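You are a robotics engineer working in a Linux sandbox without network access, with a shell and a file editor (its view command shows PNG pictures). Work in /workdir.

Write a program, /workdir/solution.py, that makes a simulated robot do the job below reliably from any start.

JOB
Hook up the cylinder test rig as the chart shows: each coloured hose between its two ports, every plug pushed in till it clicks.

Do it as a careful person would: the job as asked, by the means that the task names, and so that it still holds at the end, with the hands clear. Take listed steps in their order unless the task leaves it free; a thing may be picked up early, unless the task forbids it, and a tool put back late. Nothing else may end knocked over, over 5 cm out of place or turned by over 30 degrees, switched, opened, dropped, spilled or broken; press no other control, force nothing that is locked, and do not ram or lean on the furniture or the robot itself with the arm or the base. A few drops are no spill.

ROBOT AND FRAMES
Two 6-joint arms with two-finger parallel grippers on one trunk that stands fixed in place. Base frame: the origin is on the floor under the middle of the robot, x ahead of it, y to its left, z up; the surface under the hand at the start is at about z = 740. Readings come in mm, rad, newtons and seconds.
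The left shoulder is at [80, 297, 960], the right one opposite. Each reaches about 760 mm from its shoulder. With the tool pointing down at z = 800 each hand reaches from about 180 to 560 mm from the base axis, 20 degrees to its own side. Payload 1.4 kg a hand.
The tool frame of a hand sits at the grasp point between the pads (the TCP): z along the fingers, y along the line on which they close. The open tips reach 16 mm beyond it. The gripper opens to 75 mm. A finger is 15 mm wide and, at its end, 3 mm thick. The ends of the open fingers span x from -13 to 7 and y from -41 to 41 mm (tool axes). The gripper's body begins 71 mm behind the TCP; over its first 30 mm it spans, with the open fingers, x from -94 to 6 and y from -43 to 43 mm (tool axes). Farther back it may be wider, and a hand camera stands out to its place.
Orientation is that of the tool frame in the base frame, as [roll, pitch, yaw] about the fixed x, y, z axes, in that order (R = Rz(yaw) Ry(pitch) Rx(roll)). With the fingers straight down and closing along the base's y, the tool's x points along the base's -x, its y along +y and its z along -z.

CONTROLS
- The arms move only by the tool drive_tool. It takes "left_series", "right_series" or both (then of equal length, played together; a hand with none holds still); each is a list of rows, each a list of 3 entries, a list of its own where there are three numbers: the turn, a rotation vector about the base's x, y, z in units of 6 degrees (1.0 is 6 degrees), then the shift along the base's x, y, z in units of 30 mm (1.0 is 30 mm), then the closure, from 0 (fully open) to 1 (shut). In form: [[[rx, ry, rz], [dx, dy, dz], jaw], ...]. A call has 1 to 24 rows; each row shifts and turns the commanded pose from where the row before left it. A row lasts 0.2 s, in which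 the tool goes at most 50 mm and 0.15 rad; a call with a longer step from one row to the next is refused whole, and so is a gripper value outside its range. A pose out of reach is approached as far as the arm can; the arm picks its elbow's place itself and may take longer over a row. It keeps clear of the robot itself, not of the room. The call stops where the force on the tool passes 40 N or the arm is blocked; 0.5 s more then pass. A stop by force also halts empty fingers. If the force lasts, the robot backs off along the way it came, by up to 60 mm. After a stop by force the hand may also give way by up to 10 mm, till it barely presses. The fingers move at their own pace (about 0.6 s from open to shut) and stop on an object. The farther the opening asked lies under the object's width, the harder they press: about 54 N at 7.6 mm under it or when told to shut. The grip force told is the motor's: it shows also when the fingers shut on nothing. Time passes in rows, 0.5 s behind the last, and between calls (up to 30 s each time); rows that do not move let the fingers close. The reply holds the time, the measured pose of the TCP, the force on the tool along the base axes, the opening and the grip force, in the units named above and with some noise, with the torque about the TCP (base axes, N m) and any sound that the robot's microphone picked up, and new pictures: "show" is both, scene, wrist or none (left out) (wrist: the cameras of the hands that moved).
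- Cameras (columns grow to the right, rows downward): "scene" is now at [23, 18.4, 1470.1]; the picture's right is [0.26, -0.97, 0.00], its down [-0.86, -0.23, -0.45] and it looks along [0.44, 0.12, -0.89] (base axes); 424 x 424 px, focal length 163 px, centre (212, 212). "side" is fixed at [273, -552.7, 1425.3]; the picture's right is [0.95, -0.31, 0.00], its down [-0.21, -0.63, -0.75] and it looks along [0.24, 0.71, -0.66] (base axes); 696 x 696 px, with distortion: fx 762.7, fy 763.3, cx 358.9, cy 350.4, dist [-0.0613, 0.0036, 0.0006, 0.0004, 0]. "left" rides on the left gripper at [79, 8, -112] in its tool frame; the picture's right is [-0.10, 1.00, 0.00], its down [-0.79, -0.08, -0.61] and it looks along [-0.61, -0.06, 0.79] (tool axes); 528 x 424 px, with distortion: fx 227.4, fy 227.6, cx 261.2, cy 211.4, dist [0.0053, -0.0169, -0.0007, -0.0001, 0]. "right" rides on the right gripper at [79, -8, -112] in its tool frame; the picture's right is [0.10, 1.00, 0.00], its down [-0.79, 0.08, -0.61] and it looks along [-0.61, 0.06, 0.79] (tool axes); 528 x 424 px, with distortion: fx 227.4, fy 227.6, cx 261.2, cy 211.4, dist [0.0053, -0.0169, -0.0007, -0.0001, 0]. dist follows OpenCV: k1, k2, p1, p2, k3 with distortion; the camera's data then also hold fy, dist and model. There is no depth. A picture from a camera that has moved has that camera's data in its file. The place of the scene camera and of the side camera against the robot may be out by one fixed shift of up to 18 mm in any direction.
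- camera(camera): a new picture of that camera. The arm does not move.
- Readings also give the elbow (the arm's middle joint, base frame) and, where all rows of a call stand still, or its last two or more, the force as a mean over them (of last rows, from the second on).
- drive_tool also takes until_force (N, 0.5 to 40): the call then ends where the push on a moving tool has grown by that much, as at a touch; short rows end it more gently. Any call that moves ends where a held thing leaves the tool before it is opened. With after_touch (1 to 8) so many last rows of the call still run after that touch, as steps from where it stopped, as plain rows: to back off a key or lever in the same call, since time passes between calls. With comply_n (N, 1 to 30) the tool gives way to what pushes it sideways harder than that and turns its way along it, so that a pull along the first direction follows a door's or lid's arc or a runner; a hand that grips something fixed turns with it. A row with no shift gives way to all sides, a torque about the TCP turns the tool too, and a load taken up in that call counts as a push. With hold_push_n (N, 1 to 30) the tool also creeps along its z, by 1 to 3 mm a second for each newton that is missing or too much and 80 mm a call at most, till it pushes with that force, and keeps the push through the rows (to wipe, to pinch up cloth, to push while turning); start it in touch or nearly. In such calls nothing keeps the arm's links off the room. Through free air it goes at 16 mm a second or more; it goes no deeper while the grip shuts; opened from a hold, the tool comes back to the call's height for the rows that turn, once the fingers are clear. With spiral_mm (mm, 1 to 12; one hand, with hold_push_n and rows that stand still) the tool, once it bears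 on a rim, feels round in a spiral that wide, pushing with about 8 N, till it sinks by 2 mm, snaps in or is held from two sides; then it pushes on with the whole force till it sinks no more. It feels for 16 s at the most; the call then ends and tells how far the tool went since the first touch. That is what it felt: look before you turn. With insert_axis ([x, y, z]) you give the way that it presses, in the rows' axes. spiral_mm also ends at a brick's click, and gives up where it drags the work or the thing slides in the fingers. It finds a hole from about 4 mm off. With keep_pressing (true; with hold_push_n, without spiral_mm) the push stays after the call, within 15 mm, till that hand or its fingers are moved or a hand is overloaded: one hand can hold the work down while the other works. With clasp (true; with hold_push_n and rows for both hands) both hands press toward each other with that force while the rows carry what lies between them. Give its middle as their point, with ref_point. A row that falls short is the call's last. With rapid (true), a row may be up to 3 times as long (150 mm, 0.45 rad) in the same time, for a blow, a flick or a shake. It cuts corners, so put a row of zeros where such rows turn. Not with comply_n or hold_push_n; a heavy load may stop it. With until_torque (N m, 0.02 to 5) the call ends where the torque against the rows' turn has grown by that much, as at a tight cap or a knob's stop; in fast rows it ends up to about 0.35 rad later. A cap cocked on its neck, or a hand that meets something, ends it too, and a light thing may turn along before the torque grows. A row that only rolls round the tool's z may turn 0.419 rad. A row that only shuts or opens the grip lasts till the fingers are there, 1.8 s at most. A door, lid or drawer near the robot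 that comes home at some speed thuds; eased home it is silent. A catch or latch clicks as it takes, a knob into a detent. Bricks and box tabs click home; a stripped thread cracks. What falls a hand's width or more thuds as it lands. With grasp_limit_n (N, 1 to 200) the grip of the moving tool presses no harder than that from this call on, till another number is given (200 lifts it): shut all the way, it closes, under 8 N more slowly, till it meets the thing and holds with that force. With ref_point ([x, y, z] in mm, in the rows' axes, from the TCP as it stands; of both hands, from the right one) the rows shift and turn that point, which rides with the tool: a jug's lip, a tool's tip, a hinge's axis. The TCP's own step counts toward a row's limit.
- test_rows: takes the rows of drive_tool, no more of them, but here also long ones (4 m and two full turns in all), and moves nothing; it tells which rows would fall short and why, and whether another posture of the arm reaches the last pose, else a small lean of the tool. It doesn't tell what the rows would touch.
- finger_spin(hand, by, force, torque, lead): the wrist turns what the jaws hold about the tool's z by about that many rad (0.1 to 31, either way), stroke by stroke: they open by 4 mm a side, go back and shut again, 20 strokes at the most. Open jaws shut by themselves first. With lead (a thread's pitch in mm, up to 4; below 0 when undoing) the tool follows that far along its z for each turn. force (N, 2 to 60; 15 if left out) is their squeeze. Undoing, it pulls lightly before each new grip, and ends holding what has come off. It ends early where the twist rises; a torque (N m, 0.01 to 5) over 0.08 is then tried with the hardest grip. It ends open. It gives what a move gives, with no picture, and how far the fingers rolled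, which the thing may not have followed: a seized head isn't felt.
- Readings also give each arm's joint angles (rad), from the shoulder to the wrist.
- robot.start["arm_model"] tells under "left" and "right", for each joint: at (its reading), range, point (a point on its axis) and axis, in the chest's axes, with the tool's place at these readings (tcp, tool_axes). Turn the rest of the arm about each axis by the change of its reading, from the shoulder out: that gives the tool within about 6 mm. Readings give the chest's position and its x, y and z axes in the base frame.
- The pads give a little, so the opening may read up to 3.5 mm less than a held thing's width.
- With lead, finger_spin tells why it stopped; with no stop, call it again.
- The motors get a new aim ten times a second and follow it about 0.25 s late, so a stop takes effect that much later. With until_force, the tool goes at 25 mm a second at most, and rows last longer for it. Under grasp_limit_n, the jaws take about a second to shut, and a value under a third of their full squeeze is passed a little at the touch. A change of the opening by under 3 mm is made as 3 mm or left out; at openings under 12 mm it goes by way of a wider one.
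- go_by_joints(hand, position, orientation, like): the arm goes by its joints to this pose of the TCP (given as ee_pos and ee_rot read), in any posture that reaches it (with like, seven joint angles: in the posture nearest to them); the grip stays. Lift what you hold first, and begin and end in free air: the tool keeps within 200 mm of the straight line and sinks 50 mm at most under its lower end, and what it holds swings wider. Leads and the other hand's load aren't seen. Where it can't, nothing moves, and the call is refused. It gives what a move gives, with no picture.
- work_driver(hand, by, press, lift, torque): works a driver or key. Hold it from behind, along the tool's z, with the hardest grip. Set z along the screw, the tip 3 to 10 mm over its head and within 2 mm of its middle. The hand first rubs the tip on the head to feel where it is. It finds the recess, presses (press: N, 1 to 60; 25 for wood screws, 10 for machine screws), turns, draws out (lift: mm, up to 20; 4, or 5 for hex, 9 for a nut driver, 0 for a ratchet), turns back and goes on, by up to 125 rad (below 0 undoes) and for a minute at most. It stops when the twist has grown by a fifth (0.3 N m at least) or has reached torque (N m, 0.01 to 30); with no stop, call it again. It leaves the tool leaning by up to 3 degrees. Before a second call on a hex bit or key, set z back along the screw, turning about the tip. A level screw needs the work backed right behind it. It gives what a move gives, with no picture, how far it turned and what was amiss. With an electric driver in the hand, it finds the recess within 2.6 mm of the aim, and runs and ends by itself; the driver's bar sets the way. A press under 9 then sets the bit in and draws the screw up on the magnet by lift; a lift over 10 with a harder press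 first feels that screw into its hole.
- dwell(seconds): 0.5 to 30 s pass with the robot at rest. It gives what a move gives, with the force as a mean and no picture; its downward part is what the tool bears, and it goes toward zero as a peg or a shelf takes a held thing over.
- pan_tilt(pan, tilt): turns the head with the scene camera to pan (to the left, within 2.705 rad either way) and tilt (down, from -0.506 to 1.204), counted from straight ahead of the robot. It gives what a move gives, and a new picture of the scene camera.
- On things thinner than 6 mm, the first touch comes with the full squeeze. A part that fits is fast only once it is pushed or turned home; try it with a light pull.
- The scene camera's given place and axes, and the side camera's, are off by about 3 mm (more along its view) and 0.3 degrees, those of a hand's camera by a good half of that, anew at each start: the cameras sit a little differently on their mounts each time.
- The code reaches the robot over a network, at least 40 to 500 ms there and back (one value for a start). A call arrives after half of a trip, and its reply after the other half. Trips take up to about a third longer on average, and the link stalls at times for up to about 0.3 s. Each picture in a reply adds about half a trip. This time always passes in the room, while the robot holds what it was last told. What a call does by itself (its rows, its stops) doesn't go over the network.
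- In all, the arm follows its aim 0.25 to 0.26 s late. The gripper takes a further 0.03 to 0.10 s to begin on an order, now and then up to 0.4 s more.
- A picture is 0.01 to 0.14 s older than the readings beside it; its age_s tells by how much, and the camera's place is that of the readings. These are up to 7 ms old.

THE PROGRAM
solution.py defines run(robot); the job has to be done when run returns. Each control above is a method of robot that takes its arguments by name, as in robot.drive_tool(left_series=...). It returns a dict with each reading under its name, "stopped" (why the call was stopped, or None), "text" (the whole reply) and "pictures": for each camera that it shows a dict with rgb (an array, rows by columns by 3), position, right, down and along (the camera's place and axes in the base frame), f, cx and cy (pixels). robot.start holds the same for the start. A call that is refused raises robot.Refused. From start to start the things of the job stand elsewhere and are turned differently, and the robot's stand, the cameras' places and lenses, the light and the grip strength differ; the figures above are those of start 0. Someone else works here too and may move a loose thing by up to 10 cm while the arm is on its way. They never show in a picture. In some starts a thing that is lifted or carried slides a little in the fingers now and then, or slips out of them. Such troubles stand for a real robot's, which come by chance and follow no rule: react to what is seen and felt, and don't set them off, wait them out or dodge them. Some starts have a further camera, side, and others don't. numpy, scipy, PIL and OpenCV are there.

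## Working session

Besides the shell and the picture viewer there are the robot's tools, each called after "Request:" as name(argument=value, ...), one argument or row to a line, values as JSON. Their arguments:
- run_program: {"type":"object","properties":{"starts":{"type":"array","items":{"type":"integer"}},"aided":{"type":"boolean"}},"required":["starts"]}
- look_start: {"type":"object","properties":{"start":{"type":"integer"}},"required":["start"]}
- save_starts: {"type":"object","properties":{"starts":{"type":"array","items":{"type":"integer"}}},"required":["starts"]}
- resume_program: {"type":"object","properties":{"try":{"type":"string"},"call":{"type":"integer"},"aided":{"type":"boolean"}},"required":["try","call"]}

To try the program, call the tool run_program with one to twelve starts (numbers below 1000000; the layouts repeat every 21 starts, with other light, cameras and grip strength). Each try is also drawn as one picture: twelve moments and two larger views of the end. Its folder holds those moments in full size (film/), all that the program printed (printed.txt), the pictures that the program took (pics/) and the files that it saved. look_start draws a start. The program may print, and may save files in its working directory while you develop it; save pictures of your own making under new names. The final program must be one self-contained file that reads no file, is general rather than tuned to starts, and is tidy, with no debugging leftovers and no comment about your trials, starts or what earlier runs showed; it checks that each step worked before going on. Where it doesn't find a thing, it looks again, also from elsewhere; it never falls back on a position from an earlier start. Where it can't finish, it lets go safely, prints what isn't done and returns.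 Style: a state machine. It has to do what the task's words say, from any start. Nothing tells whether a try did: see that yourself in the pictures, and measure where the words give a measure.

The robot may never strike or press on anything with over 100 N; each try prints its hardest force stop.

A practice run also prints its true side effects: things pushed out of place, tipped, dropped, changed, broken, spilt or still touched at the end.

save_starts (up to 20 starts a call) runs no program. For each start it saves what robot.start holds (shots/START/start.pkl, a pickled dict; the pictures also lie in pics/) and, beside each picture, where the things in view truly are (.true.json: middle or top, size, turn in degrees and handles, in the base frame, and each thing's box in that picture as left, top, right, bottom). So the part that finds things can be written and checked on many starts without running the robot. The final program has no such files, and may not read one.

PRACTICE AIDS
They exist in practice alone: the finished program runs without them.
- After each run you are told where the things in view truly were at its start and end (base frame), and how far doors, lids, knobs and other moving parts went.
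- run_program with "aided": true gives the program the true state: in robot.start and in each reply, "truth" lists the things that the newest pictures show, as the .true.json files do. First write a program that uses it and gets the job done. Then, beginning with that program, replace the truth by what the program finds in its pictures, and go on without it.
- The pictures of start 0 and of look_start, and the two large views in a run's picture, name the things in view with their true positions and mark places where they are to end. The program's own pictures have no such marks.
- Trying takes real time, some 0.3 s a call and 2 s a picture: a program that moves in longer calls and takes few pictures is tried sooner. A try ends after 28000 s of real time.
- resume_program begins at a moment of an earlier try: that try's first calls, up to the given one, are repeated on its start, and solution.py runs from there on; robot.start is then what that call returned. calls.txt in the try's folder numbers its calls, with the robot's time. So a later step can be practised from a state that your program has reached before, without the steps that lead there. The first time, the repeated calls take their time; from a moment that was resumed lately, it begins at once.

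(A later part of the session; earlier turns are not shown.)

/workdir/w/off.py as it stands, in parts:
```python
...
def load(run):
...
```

```bash
cd /workdir/runs/025_start60; python3 -c "
import pickle
L=pickle.load(open('log.pkl','rb'))
for i,r in enumerate(L):
    if '47 N' in r['text']:
        for k in (i-2,i-1,i):
            print(k, L[k].get('n'), L[k]['stopped']); print(L[k]['text'][:900]); print()
"; cd /workdir/runs; python3 - <<'E'
import pickle,glob,re,collections
c=collections.Counter()
for f in glob.glob('02[345]_*/log.pkl'):
    for r in pickle.load(open(f,'rb'))[1:]:
        for l in r['text'].split('\n'):
            k=re.sub(r'[-+]?\d+\.?\d*','#',l)[:170]
            if not re.match(r'(left|right)[_ ](ee|wrist|ft|width|grip|joint|elbow|mean)',k): c[(k, r['stopped'] is not None)]+=1
for k,v in c.most_common(40): print(v,k)
E
```

```text
398 398 None
time_s: 737.5
left_ee_pos: [501.6, 145.8, 796.8]
left_ee_rot: [-3.124, 0.634, 3.091]
left_wrist_force: [-27.4, 1.1, -4.4]
left_mean force: [-27.38, 2.03, -4.55]
left_ft_torque: [-0.05, 0.26, 0.18]
left_width: 13.5
left_grip_force: 57.0
left_joint angles: [0.374, 0.6, 0.0, 1.899, 0.028, 1.742, 0.262]
left_elbow: [218.1, 238.0, 1178.0]
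right_ee_pos: [298.1, -526.8, 940.2]
right_ee_rot: [-3.119, 0.419, 2.916]
right_wrist_force: [-0.9, 0.9, -0.5]
right_mean force: [0.14, 0.25, 0.05]
right_ft_torque: [0.03, 0.02, -0.01]
right_width: 24.5
right_grip_force: 0.1
right_joint angles: [-0.796, 0.033, 0.0, 1.958, 0.782, 1.368, -0.529]
right_elbow: [80.0, -320.2, 1223.9]
left joints allow a turn about the tool's z of: [2.269, -1.745]
chest position: [-0.5, 0.0, 960.1]
chest axes: [[1.0, 0.0, 0.0004], [0.0, 1.0, 0.0], [-0.0004, 0.0, 1.0]]
head pan, tilt: [0.04, 1.018]

399 399 None
time_s: 739.5
left_ee_pos: [495.4, 144.6, 793.2]
left_ee_rot: [-3.112, 0.56, 3.121]
left_wrist_force: [-6.8, -0.2, 4.3]
left_mean force: [-7.24, -0.48, 3.96]
left_ft_torque: [0.06, -0.14, -0.06]
left_width: 13.5
left_grip_force: 57.0
left_joint angles: [0.37, 0.623, 0.0, 1.841, 0.134, 1.724, 0.297]
left_elbow: [221.9, 237.0, 1174.0]
right_ee_pos: [298.0, -526.8, 940.2]
right_ee_rot: [-3.119, 0.419, 2.916]
right_wrist_force: [-0.3, 0.9, 0.2]
right_mean force: [0.23, -0.1, -0.35]
right_ft_torque: [0.03, 0.02, 0.02]
right_width: 24.5
right_grip_force: 0.1
right_joint angles: [-0.796, 0.033, 0.0, 1.958, 0.782, 1.37, -0.529]
right_elbow: [80.0, -320.2, 1223.9]
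left joints allow a turn about the tool's z of: [2.443, -1.745]
chest position: [-0.2, 0.0, 960.1]
chest axes: [[1.0, 0.0, 0.0002], [0.0, 1.0, 0.0], [-0.0002, 0.0, 1.0]]
head pan, tilt: [0.04, 1.018]

400 400 stopped in row 5 (left hand): the force on the tool passed its limit at 47 N (the readings are from after the stop); the commanded pose is now the measured one
time_s: 741.7
left_ee_pos: [494.4, 143.1, 787.6]
left_ee_rot: [3.137, 0.545, 3.101]
left_wrist_force: [-1.3, -0.3, 10.6]
left_ft_torque: [0.09, 0.08, 0.07]
left_width: 13.5
left_grip_force: 57.3
left_joint angles: [0.384, 0.648, 0.0, 1.817, 0.159, 1.751, 0.297]
left_elbow: [226.0, 232.8, 1170.0]
right_ee_pos: [298.1, -526.8, 940.2]
right_ee_rot: [-3.119, 0.419, 2.916]
right_wrist_force: [-0.1, -0.1, -1.0]
right_ft_torque: [-0.03, 0.0, -0.01]
right_width: 24.5
right_grip_force: 0.0
right_joint angles: [-0.796, 0.033, 0.0, 1.958, 0.782, 1.37, -0.529]
right_elbow: [80.0, -320.2, 1223.9]
left joints allow a turn about the tool's z of: [2.443, -1.745]
chest position: [-0.3, -0.1, 960.1]
chest axes: [[1.0, 0.0, 0.0003], [0.0, 1.0, 0.0001], [-0.0003, -0.0001, 1.0]]
head pan, tilt: [0.04, 1.018]
stops so far: 1, the hardest at 47 N
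stopped in row 5 (left hand): the force on the tool passed its l

399 399 None
time_s: 739.5
left_ee_pos: [495.4, 144.6, 793.2]
left_ee_rot: [-3.112, 0.56, 3.121]
left_wrist_force: [-6.8, -0.2, 4.3]
left_mean force: [-7.24, -0.48, 3.96]
left_ft_torque: [0.06, -0.14, -0.06]
left_width: 13.5
left_grip_force: 57.0
left_joint angles: [0.37, 0.623, 0.0, 1.841, 0.134, 1.724, 0.297]
left_elbow: [221.9, 237.0, 1174.0]
right_ee_pos: [298.0, -526.8, 940.2]
right_ee_rot: [-3.119, 0.419, 2.916]
right_wrist_force: [-0.3, 0.9, 0.2]
right_mean force: [0.23, -0.1, -0.35]
right_ft_torque: [0.03, 0.02, 0.02]
right_width: 24.5
right_grip_force: 0.1
right_joint angles: [-0.796, 0.033, 0.0, 1.958, 0.782, 1.37, -0.529]
right_elbow: [80.0, -320.2, 1223.9]
left joints allow a turn about the tool's z of: [2.443, -1.745]
chest position: [-0.2, 0.0, 960.1]
chest axes: [[1.0, 0.0, 0.0002], [0.0, 1.0, 0.0], [-0.0002, 0.0, 1.0]]
head pan, tilt: [0.04, 1.018]

400 400 stopped in row 5 (left hand): the force on the tool passed its limit at 47 N (the readings are from after the stop); the commanded pose is now the measured one
time_s: 741.7
left_ee_pos: [494.4, 143.1, 787.6]
left_ee_rot: [3.137, 0.545, 3.101]
left_wrist_force: [-1.3, -0.3, 10.6]
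left_ft_torque: [0.09, 0.08, 0.07]
left_width: 13.5
left_grip_force: 57.3
left_joint angles: [0.384, 0.648, 0.0, 1.817, 0.159, 1.751, 0.297]
left_elbow: [226.0, 232.8, 1170.0]
right_ee_pos: [298.1, -526.8, 940.2]
right_ee_rot: [-3.119, 0.419, 2.916]
right_wrist_force: [-0.1, -0.1, -1.0]
right_ft_torque: [-0.03, 0.0, -0.01]
right_width: 24.5
right_grip_force: 0.0
right_joint angles: [-0.796, 0.033, 0.0, 1.958, 0.782, 1.37, -0.529]
right_elbow: [80.0, -320.2, 1223.9]
left joints allow a turn about the tool's z of: [2.443, -1.745]
chest position: [-0.3, -0.1, 960.1]
chest axes: [[1.0, 0.0, 0.0003], [0.0, 1.0, 0.0001], [-0.0003, -0.0001, 1.0]]
head pan, tilt: [0.04, 1.018]
stops so far: 1, the hardest at 47 N
stopped in row 5 (left hand): the force on the tool passed its l

401 401 None
time_s: 747.2
left_ee_pos: [380.6, 95.2, 829.6]
left_ee_rot: [3.103, 0.595, 2.178]
left_wrist_force: [0.3, 0.5, -0.9]
left_ft_torque: [-0.01, -0.06, 0.04]
left_width: 13.3
left_grip_force: 57.1
left_joint angles: [0.52, 0.274, 0.0, 2.224, 0.082, 1.363, -0.372]
left_elbow: [139.0, 255.2, 1214.0]
right_ee_pos: [298.1, -526.8, 940.2]
right_ee_rot: [-3.119, 0.419, 2.916]
right_wrist_force: [-0.2, -0.6, 0.6]
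right_ft_torque: [-0.01, -0.01, -0.04]
right_width: 24.5
right_grip_force: 0.0
right_joint angles: [-0.796, 0.033, 0.0, 1.958, 0.782, 1.37, -0.529]
right_elbow: [80.0, -320.2, 1223.9]
left joints allow a turn about the tool's z of: [1.571, -2.618]
chest position: [-0.1, 0.0, 960.1]
chest axes: [[1.0, 0.0, 0.0], [0.0, 1.0, 0.0], [0.0, 0.0, 1.0]]
head pan, tilt: [0.04, 1.018]
stops so far: 1, the hardest at 47 N

400 400 stopped in row 5 (left hand): the force on the tool passed its limit at 47 N (the readings are from after the stop); the commanded pose is now the measured one
time_s: 741.7
left_ee_pos: [494.4, 143.1, 787.6]
left_ee_rot: [3.137, 0.545, 3.101]
left_wrist_force: [-1.3, -0.3, 10.6]
left_ft_torque: [0.09, 0.08, 0.07]
left_width: 13.5
left_grip_force: 57.3
left_joint angles: [0.384, 0.648, 0.0, 1.817, 0.159, 1.751, 0.297]
left_elbow: [226.0, 232.8, 1170.0]
right_ee_pos: [298.1, -526.8, 940.2]
right_ee_rot: [-3.119, 0.419, 2.916]
right_wrist_force: [-0.1, -0.1, -1.0]
right_ft_torque: [-0.03, 0.0, -0.01]
right_width: 24.5
right_grip_force: 0.0
right_joint angles: [-0.796, 0.033, 0.0, 1.958, 0.782, 1.37, -0.529]
right_elbow: [80.0, -320.2, 1223.9]
left joints allow a turn about the tool's z of: [2.443, -1.745]
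chest position: [-0.3, -0.1, 960.1]
chest axes: [[1.0, 0.0, 0.0003], [0.0, 1.0, 0.0001], [-0.0003, -0.0001, 1.0]]
head pan, tilt: [0.04, 1.018]
stops so far: 1, the hardest at 47 N
stopped in row 5 (left hand): the force on the tool passed its l

401 401 None
time_s: 747.2
left_ee_pos: [380.6, 95.2, 829.6]
left_ee_rot: [3.103, 0.595, 2.178]
left_wrist_force: [0.3, 0.5, -0.9]
left_ft_torque: [-0.01, -0.06, 0.04]
left_width: 13.3
left_grip_force: 57.1
left_joint angles: [0.52, 0.274, 0.0, 2.224, 0.082, 1.363, -0.372]
left_elbow: [139.0, 255.2, 1214.0]
right_ee_pos: [298.1, -526.8, 940.2]
right_ee_rot: [-3.119, 0.419, 2.916]
right_wrist_force: [-0.2, -0.6, 0.6]
right_ft_torque: [-0.01, -0.01, -0.04]
right_width: 24.5
right_grip_force: 0.0
right_joint angles: [-0.796, 0.033, 0.0, 1.958, 0.782, 1.37, -0.529]
right_elbow: [80.0, -320.2, 1223.9]
left joints allow a turn about the tool's z of: [1.571, -2.618]
chest position: [-0.1, 0.0, 960.1]
chest axes: [[1.0, 0.0, 0.0], [0.0, 1.0, 0.0], [0.0, 0.0, 1.0]]
head pan, tilt: [0.04, 1.018]
stops so far: 1, the hardest at 47 N

402 402 None
time_s: 752.7
left_ee_pos: [292.5, 74.1, 825.2]
left_ee_rot: [3.049, 0.562, 0.998]
left_wrist_force: [-1.9, 2.3, -0.1]
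left_ft_torque: [0.0, -0.03, 0.0]
left_width: 13.3
left_grip_force: 56.9
left_joint angles: [0.616, 0.274, 0.0, 2.183, 0.548, 1.016, -1.463]
left_elbow: [135.1, 247.0, 1214.0]
right_ee_pos: [298.1, -526.8, 940.2]
right_ee_rot: [-3.119, 0.419, 2.916]
right_wrist_force: [-0.8, 0.2, -0.3]
right_ft_torque: [0.02, 0.0, -0.02]
right_width: 24.5
right_grip_force: 0.0
right_joint angles: [-0.796, 0.033, 0.0, 1.958, 0.782, 1.37, -0.529]
right_elbow: [80.0, -320.2, 1223.9]
left joints allow a turn about the tool's z of: [0.524, -3.665]
chest position: [-0.1, 0.0, 960.1]
chest axes: [[1.0, 0.0, 0.0], [0.0, 1.0, 0.0], [0.0, 0.0, 1.0]]
head pan, tilt: [0.04, 1.018]
stops so far: 1, the hardest at 47 N

401 401 None
time_s: 747.2
left_ee_pos: [380.6, 95.2, 829.6]
left_ee_rot: [3.103, 0.595, 2.178]
left_wrist_force: [0.3, 0.5, -0.9]
left_ft_torque: [-0.01, -0.06, 0.04]
left_width: 13.3
left_grip_force: 57.1
left_joint angles: [0.52, 0.274, 0.0, 2.224, 0.082, 1.363, -0.372]
left_elbow: [139.0, 255.2, 1214.0]
right_ee_pos: [298.1, -526.8, 940.2]
right_ee_rot: [-3.119, 0.419, 2.916]
right_wrist_force: [-0.2, -0.6, 0.6]
right_ft_torque: [-0.01, -0.01, -0.04]
right_width: 24.5
right_grip_force: 0.0
right_joint angles: [-0.796, 0.033, 0.0, 1.958, 0.782, 1.37, -0.529]
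right_elbow: [80.0, -320.2, 1223.9]
left joints allow a turn about the tool's z of: [1.571, -2.618]
chest position: [-0.1, 0.0, 960.1]
chest axes: [[1.0, 0.0, 0.0], [0.0, 1.0, 0.0], [0.0, 0.0, 1.0]]
head pan, tilt: [0.04, 1.018]
stops so far: 1, the hardest at 47 N

402 402 None
time_s: 752.7
left_ee_pos: [292.5, 74.1, 825.2]
left_ee_rot: [3.049, 0.562, 0.998]
left_wrist_force: [-1.9, 2.3, -0.1]
left_ft_torque: [0.0, -0.03, 0.0]
left_width: 13.3
left_grip_force: 56.9
left_joint angles: [0.616, 0.274, 0.0, 2.183, 0.548, 1.016, -1.463]
left_elbow: [135.1, 247.0, 1214.0]
right_ee_pos: [298.1, -526.8, 940.2]
right_ee_rot: [-3.119, 0.419, 2.916]
right_wrist_force: [-0.8, 0.2, -0.3]
right_ft_torque: [0.02, 0.0, -0.02]
right_width: 24.5
right_grip_force: 0.0
right_joint angles: [-0.796, 0.033, 0.0, 1.958, 0.782, 1.37, -0.529]
right_elbow: [80.0, -320.2, 1223.9]
left joints allow a turn about the tool's z of: [0.524, -3.665]
chest position: [-0.1, 0.0, 960.1]
chest axes: [[1.0, 0.0, 0.0], [0.0, 1.0, 0.0], [0.0, 0.0, 1.0]]
head pan, tilt: [0.04, 1.018]
stops so far: 1, the hardest at 47 N

403 403 None
time_s: 755.6
left_ee_pos: [269.6, 72.1, 759.9]
left_ee_rot: [3.06, 0.551, 0.758]
left_wrist_force: [0.9, 2.3, 5.2]
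left_ft_torque: [0.08, 0.0, 0.03]
left_width: 13.3
left_grip_force: 57.1
left_joint angles: [0.661, 0.476, 0.0, 2.227, 0.435, 1.014, -1.698]
left_elbow: [171.1, 213.0, 1194.2]
right_ee_pos: [298.1, -526.8, 940.2]
right_ee_rot: [-3.119, 0.419, 2.916]
right_wrist_force: [-0.6, 0.3, -0.7]
right_ft_torque: [-0.01, -0.02, -0.01]
right_width: 24.5
right_grip_force: 0.0
right_joint angles: [-0.796, 0.033, 0.0, 1.958, 0.782, 1.37, -0.529]
right_elbow: [80.0, -320.2, 1223.9]
left joints allow a turn about the tool's z of: [0.175, -4.014]
chest position: [-0.1, 0.0, 960.1]
chest axes: [[1.0, 0.0, 0.0], [0.0, 1.0, 0.0], [0.0, 0.0, 1.0]]
head pan, tilt: [0.04, 1.018]
stops so far: 1, the hardest at 47 N

402 402 None
time_s: 752.7
left_ee_pos: [292.5, 74.1, 825.2]
left_ee_rot: [3.049, 0.562, 0.998]
left_wrist_force: [-1.9, 2.3, -0.1]
left_ft_torque: [0.0, -0.03, 0.0]
left_width: 13.3
left_grip_force: 56.9
left_joint angles: [0.616, 0.274, 0.0, 2.183, 0.548, 1.016, -1.463]
left_elbow: [135.1, 247.0, 1214.0]
right_ee_pos: [298.1, -526.8, 940.2]
right_ee_rot: [-3.119, 0.419, 2.916]
right_wrist_force: [-0.8, 0.2, -0.3]
right_ft_torque: [0.02, 0.0, -0.02]
right_width: 24.5
right_grip_force: 0.0
right_joint angles: [-0.796, 0.033, 0.0, 1.958, 0.782, 1.37, -0.529]
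right_elbow: [80.0, -320.2, 1223.9]
left joints allow a turn about the tool's z of: [0.524, -3.665]
chest position: [-0.1, 0.0, 960.1]
chest axes: [[1.0, 0.0, 0.0], [0.0, 1.0, 0.0], [0.0, 0.0, 1.0]]
head pan, tilt: [0.04, 1.018]
stops so far: 1, the hardest at 47 N

403 403 None
time_s: 755.6
left_ee_pos: [269.6, 72.1, 759.9]
left_ee_rot: [3.06, 0.551, 0.758]
left_wrist_force: [0.9, 2.3, 5.2]
left_ft_torque: [0.08, 0.0, 0.03]
left_width: 13.3
left_grip_force: 57.1
left_joint angles: [0.661, 0.476, 0.0, 2.227, 0.435, 1.014, -1.698]
left_elbow: [171.1, 213.0, 1194.2]
right_ee_pos: [298.1, -526.8, 940.2]
right_ee_rot: [-3.119, 0.419, 2.916]
right_wrist_force: [-0.6, 0.3, -0.7]
right_ft_torque: [-0.01, -0.02, -0.01]
right_width: 24.5
right_grip_force: 0.0
right_joint angles: [-0.796, 0.033, 0.0, 1.958, 0.782, 1.37, -0.529]
right_elbow: [80.0, -320.2, 1223.9]
left joints allow a turn about the tool's z of: [0.175, -4.014]
chest position: [-0.1, 0.0, 960.1]
chest axes: [[1.0, 0.0, 0.0], [0.0, 1.0, 0.0], [0.0, 0.0, 1.0]]
head pan, tilt: [0.04, 1.018]
stops so far: 1, the hardest at 47 N

404 404 None
time_s: 757.1
left_ee_pos: [271.8, 69.3, 760.1]
left_ee_rot: [3.044, 0.552, 0.745]
left_wrist_force: [0.1, 2.4, 4.4]
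left_mean force: [0.65, 1.67, 5.14]
left_ft_torque: [0.07, 0.06, -0.02]
left_width: 24.3
left_grip_force: 0.0
left_joint angles: [0.663, 0.478, 0.0, 2.225, 0.424, 1.011, -1.702]
left_elbow: [171.1, 213.0, 1194.2]
right_ee_pos: [298.1, -526.8, 940.2]
right_ee_rot: [-3.119, 0.419, 2.916]
right_wrist_force: [0.2, 0.3, -0.3]
right_mean force: [-0.27, -0.33, -0.07]
right_ft_torque: [0.01, -0.03, 0.01]
right_width: 24.5
right_grip_force: 0.1
right_joint angles: [-0.796, 0.033, 0.0, 1.958, 0.782, 1.37, -0.529]
right_elbow: [80.0, -320.2, 1223.9]
left joints allow a turn about the tool's z of: [0.175, -4.014]
chest position: [-0.1, 0.0, 960.1]
chest axes: [[1.0, 0.0, 0.0], [0.0, 1.0, 0.0], [0.0, 0.0, 1.0]]
head pan, tilt: [0.04, 1.018]
stops so far: 1, the hardest at 47 N

403 403 None
time_s: 755.6
left_ee_pos: [269.6, 72.1, 759.9]
left_ee_rot: [3.06, 0.551, 0.758]
left_wrist_force: [0.9, 2.3, 5.2]
left_ft_torque: [0.08, 0.0, 0.03]
left_width: 13.3
left_grip_force: 57.1
left_joint angles: [0.661, 0.476, 0.0, 2.227, 0.435, 1.014, -1.698]
left_elbow: [171.1, 213.0, 1194.2]
right_ee_pos: [298.1, -526.8, 940.2]
right_ee_rot: [-3.119, 0.419, 2.916]
right_wrist_force: [-0.6, 0.3, -0.7]
right_ft_torque: [-0.01, -0.02, -0.01]
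right_width: 24.5
right_grip_force: 0.0
right_joint angles: [-0.796, 0.033, 0.0, 1.958, 0.782, 1.37, -0.529]
right_elbow: [80.0, -320.2, 1223.9]
left joints allow a turn about the tool's z of: [0.175, -4.014]
chest position: [-0.1, 0.0, 960.1]
chest axes: [[1.0, 0.0, 0.0], [0.0, 1.0, 0.0], [0.0, 0.0, 1.0]]
head pan, tilt: [0.04, 1.018]
stops so far: 1, the hardest at 47 N

404 404 None
time_s: 757.1
left_ee_pos: [271.8, 69.3, 760.1]
left_ee_rot: [3.044, 0.552, 0.745]
left_wrist_force: [0.1, 2.4, 4.4]
left_mean force: [0.65, 1.67, 5.14]
left_ft_torque: [0.07, 0.06, -0.02]
left_width: 24.3
left_grip_force: 0.0
left_joint angles: [0.663, 0.478, 0.0, 2.225, 0.424, 1.011, -1.702]
left_elbow: [171.1, 213.0, 1194.2]
right_ee_pos: [298.1, -526.8, 940.2]
right_ee_rot: [-3.119, 0.419, 2.916]
right_wrist_force: [0.2, 0.3, -0.3]
right_mean force: [-0.27, -0.33, -0.07]
right_ft_torque: [0.01, -0.03, 0.01]
right_width: 24.5
right_grip_force: 0.1
right_joint angles: [-0.796, 0.033, 0.0, 1.958, 0.782, 1.37, -0.529]
right_elbow: [80.0, -320.2, 1223.9]
left joints allow a turn about the tool's z of: [0.175, -4.014]
chest position: [-0.1, 0.0, 960.1]
< truncated lines 415-17833 >
...lbow: [99.9, 292.9, 1222.9]
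right_ee_pos: [299.5, -521.0, 938.7]
right_ee_rot: [-3.119, 0.417, 2.923]
right_wrist_force: [-0.1, 0.5, 1.0]
right_ft_torque: [0.02, -0.01, -0.04]
right_width: 24.3
right_grip_force: 0.0
right_joint angles: [-0.78, 0.023, 0.0, 1.974, 0.775, 1.372, -0.52]
right_elbow: [77.9, -317.9, 1223.8]
left joints allow a turn about the tool's z of: [2.269, -1.92]
chest position: [-0.0, 0.2, 959.9]
chest axes: [[1.0, 0.0, 0.0], [0.0, 1.0, 0.0], [0.0, 0.0, 1.0]]
head pan, tilt: [0.04, 1.018]
stops so far: 1, the hardest at 47 N

637 637 None
time_s: 1161.4
left_ee_pos: [443.9, 282.1, 909.0]
left_ee_rot: [3.128, 0.628, 3.088]
left_wrist_force: [-0.5, -0.8, -1.9]
left_ft_torque: [-0.01, -0.07, -0.01]
left_width: 24.5
left_grip_force: 0.0
left_joint angles: [0.052, 0.094, 0.0, 2.098, 0.323, 1.583, -0.002]
left_elbow: [105.1, 298.0, 1223.0]
right_ee_pos: [299.5, -521.0, 938.7]
right_ee_rot: [-3.119, 0.417, 2.923]
right_wrist_force: [0.0, -0.9, -0.4]
right_ft_torque: [-0.02, 0.06, -0.03]
right_width: 24.3
right_grip_force: 0.0
right_joint angles: [-0.78, 0.023, 0.0, 1.974, 0.775, 1.372, -0.52]
right_elbow: [77.9, -317.9, 1223.8]
left joints allow a turn about the tool's z of: [2.094, -2.094]
chest position: [-0.0, 0.2, 959.9]
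chest axes: [[1.0, 0.0, 0.0], [0.0, 1.0, 0.0], [0.0, 0.0, 1.0]]
head pan, tilt: [0.04, 1.018]
stops so far: 1, the hardest at 47 N

638 638 None
time_s: 1163.1
left_ee_pos: [331.7, 245.6, 931.8]
left_ee_rot: [-3.128, 0.134, 3.096]
left_wrist_force: [-0.8, 1.7, -0.4]
left_ft_torque: [0.01, -0.04, 0.02]
left_width: 24.5
left_grip_force: 0.1
left_joint angles: [0.18, 0.077, 0.0, 1.923, 1.007, 1.574, 0.133]
left_elbow: [99.9, 292.9, 1222.9]
right_ee_pos: [299.5, -521.0, 938.7]
right_ee_rot: [-3.119, 0.417, 2.923]
right_wrist_force: [-0.1, 0.5, 1.0]
right_ft_torque: [0.02, -0.01, -0.04]
right_width: 24.3
right_grip_force: 0.0
right_joint angles: [-0.78, 0.023, 0.0, 1.974, 0.775, 1.372, -0.52]
right_elbow: [77.9, -317.9, 1223.8]
left joints allow a turn about the tool's z of: [2.269, -1.92]
chest position: [-0.0, 0.2, 959.9]
chest axes: [[1.0, 0.0, 0.0], [0.0, 1.0, 0.0], [0.0, 0.0, 1.0]]
head pan, tilt: [0.04, 1.018]
stops so far: 1, the hardest at 47 N

639 639 None
time_s: 1164.2
left_ee_pos: [330.7, 245.4, 931.8]
left_ee_rot: [-3.128, 0.129, 3.098]
left_wrist_force: [-0.2, -0.5, -0.4]
left_mean force: [-0.08, 0.93, -0.78]
left_ft_torque: [0.04, -0.05, -0.01]
left_width: 24.5
left_grip_force: 0.0
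left_joint angles: [0.18, 0.077, 0.0, 1.923, 1.012, 1.574, 0.133]
left_elbow: [99.9, 292.9, 1222.9]
right_ee_pos: [299.5, -521.0, 938.7]
right_ee_rot: [-3.119, 0.417, 2.923]
right_wrist_force: [-1.2, 0.0, -1.1]
right_mean force: [-0.15, -0.03, 0.14]
right_ft_torque: [-0.03, 0.01, -0.03]
right_width: 24.3
right_grip_force: 0.0
right_joint angles: [-0.78, 0.023, 0.0, 1.974, 0.775, 1.372, -0.52]
right_elbow: [77.9, -317.9, 1223.8]
left joints allow a turn about the tool's z of: [2.269, -1.92]
chest position: [-0.0, 0.2, 959.9]
chest axes: [[1.0, 0.0, 0.0], [0.0, 1.0, 0.0], [0.0, 0.0, 1.0]]
head pan, tilt: [0.04, 1.018]
stops so far: 1, the hardest at 47 N

638 638 None
time_s: 1163.1
left_ee_pos: [331.7, 245.6, 931.8]
left_ee_rot: [-3.128, 0.134, 3.096]
left_wrist_force: [-0.8, 1.7, -0.4]
left_ft_torque: [0.01, -0.04, 0.02]
left_width: 24.5
left_grip_force: 0.1
left_joint angles: [0.18, 0.077, 0.0, 1.923, 1.007, 1.574, 0.133]
left_elbow: [99.9, 292.9, 1222.9]
right_ee_pos: [299.5, -521.0, 938.7]
right_ee_rot: [-3.119, 0.417, 2.923]
right_wrist_force: [-0.1, 0.5, 1.0]
right_ft_torque: [0.02, -0.01, -0.04]
right_width: 24.3
right_grip_force: 0.0
right_joint angles: [-0.78, 0.023, 0.0, 1.974, 0.775, 1.372, -0.52]
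right_elbow: [77.9, -317.9, 1223.8]
left joints allow a turn about the tool's z of: [2.269, -1.92]
chest position: [-0.0, 0.2, 959.9]
chest axes: [[1.0, 0.0, 0.0], [0.0, 1.0, 0.0], [0.0, 0.0, 1.0]]
head pan, tilt: [0.04, 1.018]
stops so far: 1, the hardest at 47 N

639 639 None
time_s: 1164.2
left_ee_pos: [330.7, 245.4, 931.8]
left_ee_rot: [-3.128, 0.129, 3.098]
left_wrist_force: [-0.2, -0.5, -0.4]
left_mean force: [-0.08, 0.93, -0.78]
left_ft_torque: [0.04, -0.05, -0.01]
left_width: 24.5
left_grip_force: 0.0
left_joint angles: [0.18, 0.077, 0.0, 1.923, 1.012, 1.574, 0.133]
left_elbow: [99.9, 292.9, 1222.9]
right_ee_pos: [299.5, -521.0, 938.7]
right_ee_rot: [-3.119, 0.417, 2.923]
right_wrist_force: [-1.2, 0.0, -1.1]
right_mean force: [-0.15, -0.03, 0.14]
right_ft_torque: [-0.03, 0.01, -0.03]
right_width: 24.3
right_grip_force: 0.0
right_joint angles: [-0.78, 0.023, 0.0, 1.974, 0.775, 1.372, -0.52]
right_elbow: [77.9, -317.9, 1223.8]
left joints allow a turn about the tool's z of: [2.269, -1.92]
chest position: [-0.0, 0.2, 959.9]
chest axes: [[1.0, 0.0, 0.0], [0.0, 1.0, 0.0], [0.0, 0.0, 1.0]]
head pan, tilt: [0.04, 1.018]
stops so far: 1, the hardest at 47 N

640 640 None
time_s: 1167.5
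left_ee_pos: [330.5, 245.4, 931.9]
left_ee_rot: [-3.128, 0.129, 3.098]
left_wrist_force: [-0.7, 0.2, -0.1]
left_ft_torque: [0.08, 0.0, -0.04]
left_width: 24.5
left_grip_force: 0.0
left_joint angles: [0.18, 0.077, 0.0, 1.923, 1.012, 1.574, 0.134]
left_elbow: [99.9, 292.9, 1222.9]
right_ee_pos: [333.1, -50.4, 936.3]
right_ee_rot: [3.14, 0.145, 3.133]
right_wrist_force: [-2.7, -3.7, -0.4]
right_ft_torque: [0.01, -0.03, 0.01]
right_width: 24.3
right_grip_force: 0.2
right_joint angles: [0.705, 0.408, 0.0, 1.489, 1.134, 1.663, 0.707]
right_elbow: [155.0, -219.0, 1202.2]
right joints allow a turn about the tool's z of: [1.222, -2.967]
chest position: [-0.0, 0.2, 959.9]
chest axes: [[1.0, 0.0, 0.0], [0.0, 1.0, 0.0], [0.0, 0.0, 1.0]]
head pan, tilt: [0.04, 1.018]
stops so far: 1, the hardest at 47 N

639 639 None
time_s: 1164.2
left_ee_pos: [330.7, 245.4, 931.8]
left_ee_rot: [-3.128, 0.129, 3.098]
left_wrist_force: [-0.2, -0.5, -0.4]
left_mean force: [-0.08, 0.93, -0.78]
left_ft_torque: [0.04, -0.05, -0.01]
left_width: 24.5
left_grip_force: 0.0
left_joint angles: [0.18, 0.077, 0.0, 1.923, 1.012, 1.574, 0.133]
left_elbow: [99.9, 292.9, 1222.9]
right_ee_pos: [299.5, -521.0, 938.7]
right_ee_rot: [-3.119, 0.417, 2.923]
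right_wrist_force: [-1.2, 0.0, -1.1]
right_mean force: [-0.15, -0.03, 0.14]
right_ft_torque: [-0.03, 0.01, -0.03]
right_width: 24.3
right_grip_force: 0.0
right_joint angles: [-0.78, 0.023, 0.0, 1.974, 0.775, 1.372, -0.52]
right_elbow: [77.9, -317.9, 1223.8]
left joints allow a turn about the tool's z of: [2.269, -1.92]
chest position: [-0.0, 0.2, 959.9]
chest axes: [[1.0, 0.0, 0.0], [0.0, 1.0, 0.0], [0.0, 0.0, 1.0]]
head pan, tilt: [0.04, 1.018]
stops so far: 1, the hardest at 47 N

640 640 None
time_s: 1167.5
left_ee_pos: [330.5, 245.4, 931.9]
left_ee_rot: [-3.128, 0.129, 3.098]
left_wrist_force: [-0.7, 0.2, -0.1]
left_ft_torque: [0.08, 0.0, -0.04]
left_width: 24.5
left_grip_force: 0.0
left_joint angles: [0.18, 0.077, 0.0, 1.923, 1.012, 1.574, 0.134]
left_elbow: [99.9, 292.9, 1222.9]
right_ee_pos: [333.1, -50.4, 936.3]
right_ee_rot: [3.14, 0.145, 3.133]
right_wrist_force: [-2.7, -3.7, -0.4]
right_ft_torque: [0.01, -0.03, 0.01]
right_width: 24.3
right_grip_force: 0.2
right_joint angles: [0.705, 0.408, 0.0, 1.489, 1.134, 1.663, 0.707]
right_elbow: [155.0, -219.0, 1202.2]
right joints allow a turn about the tool's z of: [1.222, -2.967]
chest position: [-0.0, 0.2, 959.9]
chest axes: [[1.0, 0.0, 0.0], [0.0, 1.0, 0.0], [0.0, 0.0, 1.0]]
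head pan, tilt: [0.04, 1.018]
stops so far: 1, the hardest at 47 N

641 641 None
time_s: 1168.5
left_ee_pos: [330.6, 245.3, 931.9]
left_ee_rot: [-3.128, 0.129, 3.098]
left_wrist_force: [-0.2, 0.1, -0.3]
left_mean force: [0.27, 0.34, -0.55]
left_ft_torque: [0.0, -0.02, -0.03]
left_width: 24.5
left_grip_force: 0.1
left_joint angles: [0.18, 0.077, 0.0, 1.923, 1.012, 1.574, 0.134]
left_elbow: [99.9, 292.9, 1222.9]
right_ee_pos: [332.4, -51.1, 936.5]
right_ee_rot: [-3.141, 0.141, 3.131]
right_wrist_force: [-2.8, -2.3, -0.5]
right_mean force: [-2.5, -2.07, -0.98]
right_ft_torque: [0.01, -0.03, 0.02]
right_width: 24.3
right_grip_force: 0.1
right_joint angles: [0.705, 0.408, 0.0, 1.487, 1.14, 1.663, 0.71]
right_elbow: [155.0, -219.0, 1202.2]
right joints allow a turn about the tool's z of: [1.222, -2.967]
chest position: [-0.0, 0.2, 959.9]
chest axes: [[1.0, 0.0, 0.0], [0.0, 1.0, 0.0], [0.0, 0.0, 1.0]]
head pan, tilt: [0.04, 1.018]
stops so far: 1, the hardest at 47 N

640 640 None
time_s: 1167.5
left_ee_pos: [330.5, 245.4, 931.9]
left_ee_rot: [-3.128, 0.129, 3.098]
left_wrist_force: [-0.7, 0.2, -0.1]
left_ft_torque: [0.08, 0.0, -0.04]
left_width: 24.5
left_grip_force: 0.0
left_joint angles: [0.18, 0.077, 0.0, 1.923, 1.012, 1.574, 0.134]
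left_elbow: [99.9, 292.9, 1222.9]
right_ee_pos: [333.1, -50.4, 936.3]
right_ee_rot: [3.14, 0.145, 3.133]
right_wrist_force: [-2.7, -3.7, -0.4]
right_ft_torque: [0.01, -0.03, 0.01]
right_width: 24.3
right_grip_force: 0.2
right_joint angles: [0.705, 0.408, 0.0, 1.489, 1.134, 1.663, 0.707]
right_elbow: [155.0, -219.0, 1202.2]
right joints allow a turn about the tool's z of: [1.222, -2.967]
chest position: [-0.0, 0.2, 959.9]
chest axes: [[1.0, 0.0, 0.0], [0.0, 1.0, 0.0], [0.0, 0.0, 1.0]]
head pan, tilt: [0.04, 1.018]
stops so far: 1, the hardest at 47 N

641 641 None
time_s: 1168.5
left_ee_pos: [330.6, 245.3, 931.9]
left_ee_rot: [-3.128, 0.129, 3.098]
left_wrist_force: [-0.2, 0.1, -0.3]
left_mean force: [0.27, 0.34, -0.55]
left_ft_torque: [0.0, -0.02, -0.03]
left_width: 24.5
left_grip_force: 0.1
left_joint angles: [0.18, 0.077, 0.0, 1.923, 1.012, 1.574, 0.134]
left_elbow: [99.9, 292.9, 1222.9]
right_ee_pos: [332.4, -51.1, 936.5]
right_ee_rot: [-3.141, 0.141, 3.131]
right_wrist_force: [-2.8, -2.3, -0.5]
right_mean force: [-2.5, -2.07, -0.98]
right_ft_torque: [0.01, -0.03, 0.02]
right_width: 24.3
right_grip_force: 0.1
right_joint angles: [0.705, 0.408, 0.0, 1.487, 1.14, 1.663, 0.71]
right_elbow: [155.0, -219.0, 1202.2]
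right joints allow a turn about the tool's z of: [1.222, -2.967]
chest position: [-0.0, 0.2, 959.9]
chest axes: [[1.0, 0.0, 0.0], [0.0, 1.0, 0.0], [0.0, 0.0, 1.0]]
head pan, tilt: [0.04, 1.018]
stops so far: 1, the hardest at 47 N

642 642 None
time_s: 1171.0
left_ee_pos: [300.7, 522.5, 944.1]
left_ee_rot: [3.114, 0.466, -3.013]
left_wrist_force: [-0.9, -2.0, -1.7]
left_ft_torque: [-0.02, 0.04, 0.07]
left_width: 24.5
left_grip_force: 0.0
left_joint angles: [-0.803, 0.0, 0.0, 1.983, 0.768, 1.307, -0.616]
left_elbow: [74.1, 313.9, 1224.0]
right_ee_pos: [332.4, -51.1, 936.6]
right_ee_rot: [-3.141, 0.14, 3.131]
right_wrist_force: [-2.5, -1.7, -0.2]
right_ft_torque: [0.0, -0.02, 0.03]
right_width: 24.3
right_grip_force: 0.0
right_joint angles: [0.705, 0.408, 0.0, 1.487, 1.14, 1.663, 0.71]
right_elbow: [155.0, -219.0, 1202.2]
left joints allow a turn about the tool's z of: [1.396, -2.793]
chest position: [-0.0, 0.2, 959.9]
chest axes: [[1.0, 0.0, 0.0], [0.0, 1.0, 0.0], [0.0, 0.0, 1.0]]
head pan, tilt: [0.04, 1.018]
stops so far: 1, the hardest at 47 N

641 641 None
time_s: 1168.5
left_ee_pos: [330.6, 245.3, 931.9]
left_ee_rot: [-3.128, 0.129, 3.098]
left_wrist_force: [-0.2, 0.1, -0.3]
left_mean force: [0.27, 0.34, -0.55]
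left_ft_torque: [0.0, -0.02, -0.03]
left_width: 24.5
left_grip_force: 0.1
left_joint angles: [0.18, 0.077, 0.0, 1.923, 1.012, 1.574, 0.134]
left_elbow: [99.9, 292.9, 1222.9]
right_ee_pos: [332.4, -51.1, 936.5]
right_ee_rot: [-3.141, 0.141, 3.131]
right_wrist_force: [-2.8, -2.3, -0.5]
right_mean force: [-2.5, -2.07, -0.98]
right_ft_torque: [0.01, -0.03, 0.02]
right_width: 24.3
right_grip_force: 0.1
right_joint angles: [0.705, 0.408, 0.0, 1.487, 1.14, 1.663, 0.71]
right_elbow: [155.0, -219.0, 1202.2]
right joints allow a turn about the tool's z of: [1.222, -2.967]
chest position: [-0.0, 0.2, 959.9]
chest axes: [[1.0, 0.0, 0.0], [0.0, 1.0, 0.0], [0.0, 0.0, 1.0]]
head pan, tilt: [0.04, 1.018]
stops so far: 1, the hardest at 47 N

642 642 None
time_s: 1171.0
left_ee_pos: [300.7, 522.5, 944.1]
left_ee_rot: [3.114, 0.466, -3.013]
left_wrist_force: [-0.9, -2.0, -1.7]
left_ft_torque: [-0.02, 0.04, 0.07]
left_width: 24.5
left_grip_force: 0.0
left_joint angles: [-0.803, 0.0, 0.0, 1.983, 0.768, 1.307, -0.616]
left_elbow: [74.1, 313.9, 1224.0]
right_ee_pos: [332.4, -51.1, 936.6]
right_ee_rot: [-3.141, 0.14, 3.131]
right_wrist_force: [-2.5, -1.7, -0.2]
right_ft_torque: [0.0, -0.02, 0.03]
right_width: 24.3
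right_grip_force: 0.0
right_joint angles: [0.705, 0.408, 0.0, 1.487, 1.14, 1.663, 0.71]
right_elbow: [155.0, -219.0, 1202.2]
left joints allow a turn about the tool's z of: [1.396, -2.793]
chest position: [-0.0, 0.2, 959.9]
chest axes: [[1.0, 0.0, 0.0], [0.0, 1.0, 0.0], [0.0, 0.0, 1.0]]
head pan, tilt: [0.04, 1.018]
stops so far: 1, the hardest at 47 N

643 643 None
time_s: 1174.1
left_ee_pos: [301.7, 523.0, 944.5]
left_ee_rot: [3.115, 0.469, -3.018]
left_wrist_force: [-1.5, -3.2, -0.6]
left_ft_torque: [-0.01, 0.02, 0.04]
left_width: 24.5
left_grip_force: 0.0
left_joint angles: [-0.805, 0.003, 0.0, 1.979, 0.768, 1.302, -0.62]
left_elbow: [74.1, 314.9, 1224.0]
right_ee_pos: [292.1, -524.9, 945.9]
right_ee_rot: [-3.112, 0.417, 2.917]
right_wrist_force: [-1.7, 1.6, -0.3]
right_ft_torque: [0.01, 0.02, -0.06]
right_width: 24.3
right_grip_force: 0.1
right_joint angles: [-0.803, 0.007, 0.0, 1.96, 0.805, 1.374, -0.532]
right_elbow: [75.1, -316.1, 1223.9]
right joints allow a turn about the tool's z of: [2.793, -1.571]
chest position: [-0.0, 0.2, 959.9]
chest axes: [[1.0, 0.0, 0.0], [0.0, 1.0, 0.0], [0.0, 0.0, 1.0]]
head pan, tilt: [0.04, 1.018]
stops so far: 1, the hardest at 47 N

11070 ('time_s: #', False)
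11070 ('chest position: [#, #, #]', False)
11070 ('chest axes: [[#, #, #], [#, #, #], [#, #, #]]', False)
11070 ('head pan, tilt: [#, #]', False)
1806 ('stops so far: #, the hardest at # N', False)
1111 ('stops so far: #', False)
132 ('heard: snap', False)
22 ('time_s: #', True)
22 ('chest position: [#, #, #]', True)
22 ('chest axes: [[#, #, #], [#, #, #], [#, #, #]]', True)
22 ('head pan, tilt: [#, #]', True)
10 ('stopped in row # (left hand): the arm was blocked; the commanded pose is now the measured one', True)
9 ('stops so far: #', True)
7 ('stops so far: #, the hardest at # N', True)
5 ('stopped in row # (right hand): the held thing left the tool; the commanded pose is now the measured one', True)
2 ('stopped in row # (left hand): the force on the tool passed its limit at # N (the readings are from after the stop); the commanded pose is now the measured one', True)
2 ('stopped in row # (left hand): the held thing left the tool; the commanded pose is now the measured one', True)
2 ('left hand out of reach, approached as far as the arm can: row # (row #: joint # at its end (# is at the shoulder); short by # mm and # rad)', False)
2 ('stopped in row # (right hand): the force on the tool passed its limit at # N (the readings are from after the stop); the commanded pose is now the measured one', True)
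1 ('stopped in row # (right hand): the arm was blocked; the commanded pose is now the measured one', True)
1 ('heard: thud', False)
```

```bash
cd /workdir/runs; grep -B12 "FAILED missed" 025_start62/out.txt | cut -c1-150 | grep -v "view #"; echo; grep -B12 "FAILED missed" 025_start67/out.txt | cut -c1-150| grep -v "view #"; echo; grep -B8 "FAILED the blue plug is not seen" 025_start67/out.txt | cut -c1-150; echo;  grep -B5 "not where it was" 025_start67/out.txt | cut -c1-150
```

```text
   plug yellow [-201.   -80.6    7.3 -101.4    0.3] score 1.23 quality 0.59
   found [-0.  -4.8 -0.1 -4.3  0.3] drift [ 1.2 -1.7  0.1]
left move [-202.8  -64.2   36.3 -101.4   33.     7. ] err [ 0.   5.2  2.1  1.4 -0.8  0. ] F [-0.8  2.6  1.3] w 24.1
   steer [ 0.4 -0.5 -0.3] was [0.  5.2 2.1] F [-0.2  2.8  1.2]
left move [-201.1  -64.5   22.4 -101.4   33.     7. ] err [ 0.6 -5.3  2.4  1.1  0.5  0.3] F [-1.3  1.9  2.4] w 24.1
   steer [-1.3 -1.8 -1.1] was [ 0.6 -5.3  2.4] F [ 0.2 -0.5  1.3]
left move [-200.9  -64.6   20.8 -101.4   33.     7. ] err [-1.7 -1.5 -0.2  0.7  0.6 -0.1] F [-1.3  0.7  1.8] w 24.1
left move [-200.7  -64.6   19.2 -101.4   33.     7. ] err [-1.6 -1.8  0.5  0.7  0.7 -0. ] F [-1.7 -0.3  2.6] w 24.1
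left move [-200.6  -64.6   17.6 -101.4   33.     7. ] err [-1.4 -2.9  0.3  0.8  0.9  0. ] F [-1.1  1.3  3.3] w 24.1
left move [-200.4  -64.7   16.  -101.4   33.     7. ] err [-1.3 -3.6  1.   0.7  1.1  0. ] F [-2.1 -0.3  3.6] w 24.1
left move [-200.2  -64.7   14.4 -101.4   33.     7. ] err [-1.5 -3.5  2.1  0.8  1.  -0.1] F [-3.6  4.9  7.1] w 24.1
   grip 19.9 dz 0.4 F [-1.1  1.5  5.7]
FAILED missed the yellow hose
--
   plug yellow [-194.1  -82.6    7.2  -99.8   -0.4] score 1.24 quality 0.57
   found [-0.  -4.6 -0.3 -4.3 -0.3] drift [ 0.9 -1.4 -0.2]
left move [-199.5  -64.5   36.7  -99.8   39.    14. ] err [-2.7  2.4  0.2  1.1 -0.7 -0.8] F [-0.6  2.5  2. ] w 20.7
   steer [-0.8  0.2 -0.1] was [-2.7  2.4  0.2] F [-0.9  2.5  1.8]
left move [-196.2  -65.    23.2  -99.8   39.    14. ] err [-1.2 -0.7  1.2  1.  -0.5 -0.6] F [-1.8  1.1  2.3] w 20.7
   steer [ 0.3 -0.4  0.6] was [-1.2 -0.7  1.2] F [-1.1  0.1  2.3]
left move [-195.8  -65.1   21.6  -99.8   39.    14. ] err [ 0.6 -0.8  1.5  1.  -0.1 -0.5] F [-0.9  0.6  3.9] w 21.0
left move [-195.4  -65.2   20.1  -99.8   39.    14. ] err [ 1.1 -1.6  2.4  1.2  0.1 -0.3] F [-1.5  3.   4.9] w 21.0
left move [-195.1  -65.2   18.5  -99.8   39.    14. ] err [ 1.2 -2.3  3.1  1.1  0.2 -0.2] F [-0.9  2.1  5. ] w 21.3
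left move [-194.7  -65.3   17.   -99.8   39.    14. ] err [ 1.5 -2.9  3.5  1.1  0.4 -0.2] F [-1.8  2.7  7. ] w 21.3
   grip 5.6 dz 7.0 F [-2.8  4.   9.2]
FAILED missed the yellow hose

   plug yellow [-23.7 204.3   7.2  87.9  -0.2] score 1.23 quality 0.56
   found [-0.5 -1.5 -0.2 -2.1 -0.2] drift [ 0.3 -0.8  0.3]
left move [-39.6 194.9  38.   72.9  45.  -21. ] err [-5.9  1.1  1.   0.9 -1.1  0.2] F [-0.6 -0.1  1.3] w 28.1
   steer [-0.3 -0.3 -0.7] was [-5.9  1.1  1. ] F [-0.5  0.9  1.8]
left move [-34.8 193.4  24.9  72.9  45.  -21. ] err [-0.8 -0.5 -1.1  0.9 -1.  -0.2] F [-1.3  0.2  2. ] w 28.1
left move [-34.2 193.2  23.4  72.9  45.  -21. ] err [ 0.1 -1.3 -1.2  0.9 -1.  -0.1] F [-2.1  0.3  0.9] w 28.1
left move [-33.7 193.1  21.9  72.9  45.  -21. ] err [-0.3 -1.  -1.5  0.8 -1.  -0.2] F [-1.1  0.4  1.9] w 28.1
left move [-33.2 192.9  20.4  72.9  45.  -21. ] err [ 0.6 -1.1 -1.4  1.  -1.1 -0.2] F [-1.9  1.3  0.8] w 28.1
left move [-32.6 192.7  18.9  72.9  45.  -21. ] err [ 0.7 -0.8 -1.3  0.9 -1.  -0.1] F [-2.6  0.   3.2] w 28.1
left move [-32.1 192.5  17.4  72.9  45.  -21. ] err [ 0.2 -0.8 -0.1  0.6 -0.6  0. ] F [-5.  -0.8  7.2] w 28.1
   grip 0.0 dz 1.2 F [-2.1 -0.9  4.4]
FAILED missed the yellow hose

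   grip 13.4 dz 0.1 F [-0.7 -0.7  2.9]
   in hand [13.8  0.  -6.6]
right move [-63.    0.   49.6   0.   45.    0. ] err [-1.  -1.1  4.8 -1.  -0.2 -0. ] F [-1.1 -0.7  0.7] w 13.4
   try A 0 0
right move [-61.    0.   48.6   0.   45.    0. ] err [-1.  -1.1  3.1 -0.9 -0.2 -0.1] F [-1.9 -0.9  1.2] w 13.4
  view #80 right ports 1 edges 210 innov [-1.2  1.2  0.1] [-0.3 -0.2 -0.2]
   held [-45.8  -0.2  47.8  -1.2   0. ] moved [ 3.4  0.7  2.4 -0.1 -0.1] quality 0.20 drift [-1.   0.5  0.5]
right move [-203.6   87.9   13.5   81.2   45.     0. ] err [ 1.5 -1.4  2.  -1.3 -1.   0.4] F [1.2 0.3 1.1] w 13.4
FAILED the blue plug is not seen in the fingers

right move [-128.9 -570.1  200.   -10.    25.     0. ] err [ 0.6  4.9  1.8 -1.5 -1.   0.3] F [-1.4  1.8 -0.7] w 24.5
TAKE left yellow plug [-244.8   -0.3   18.  -122.7   45.   -21. ] 21 askew 0 cost 21 [70.4 15. ]
left move [-235.1   -6.5   47.9 -122.7   45.   -21. ] err [-0.5 -1.5  3.6  0.4 -1.1 -1. ] F [-0.2  0.1  0.7] w 21.6
  view #48 left ports 0 edges 0 innov [0. 0. 0.] [0. 0. 0.]
   plug yellow [-274.4  -25.3    8.2 -127.6    1.2] score 1.22 quality 0.62
FAILED the yellow hose is not where it was
```

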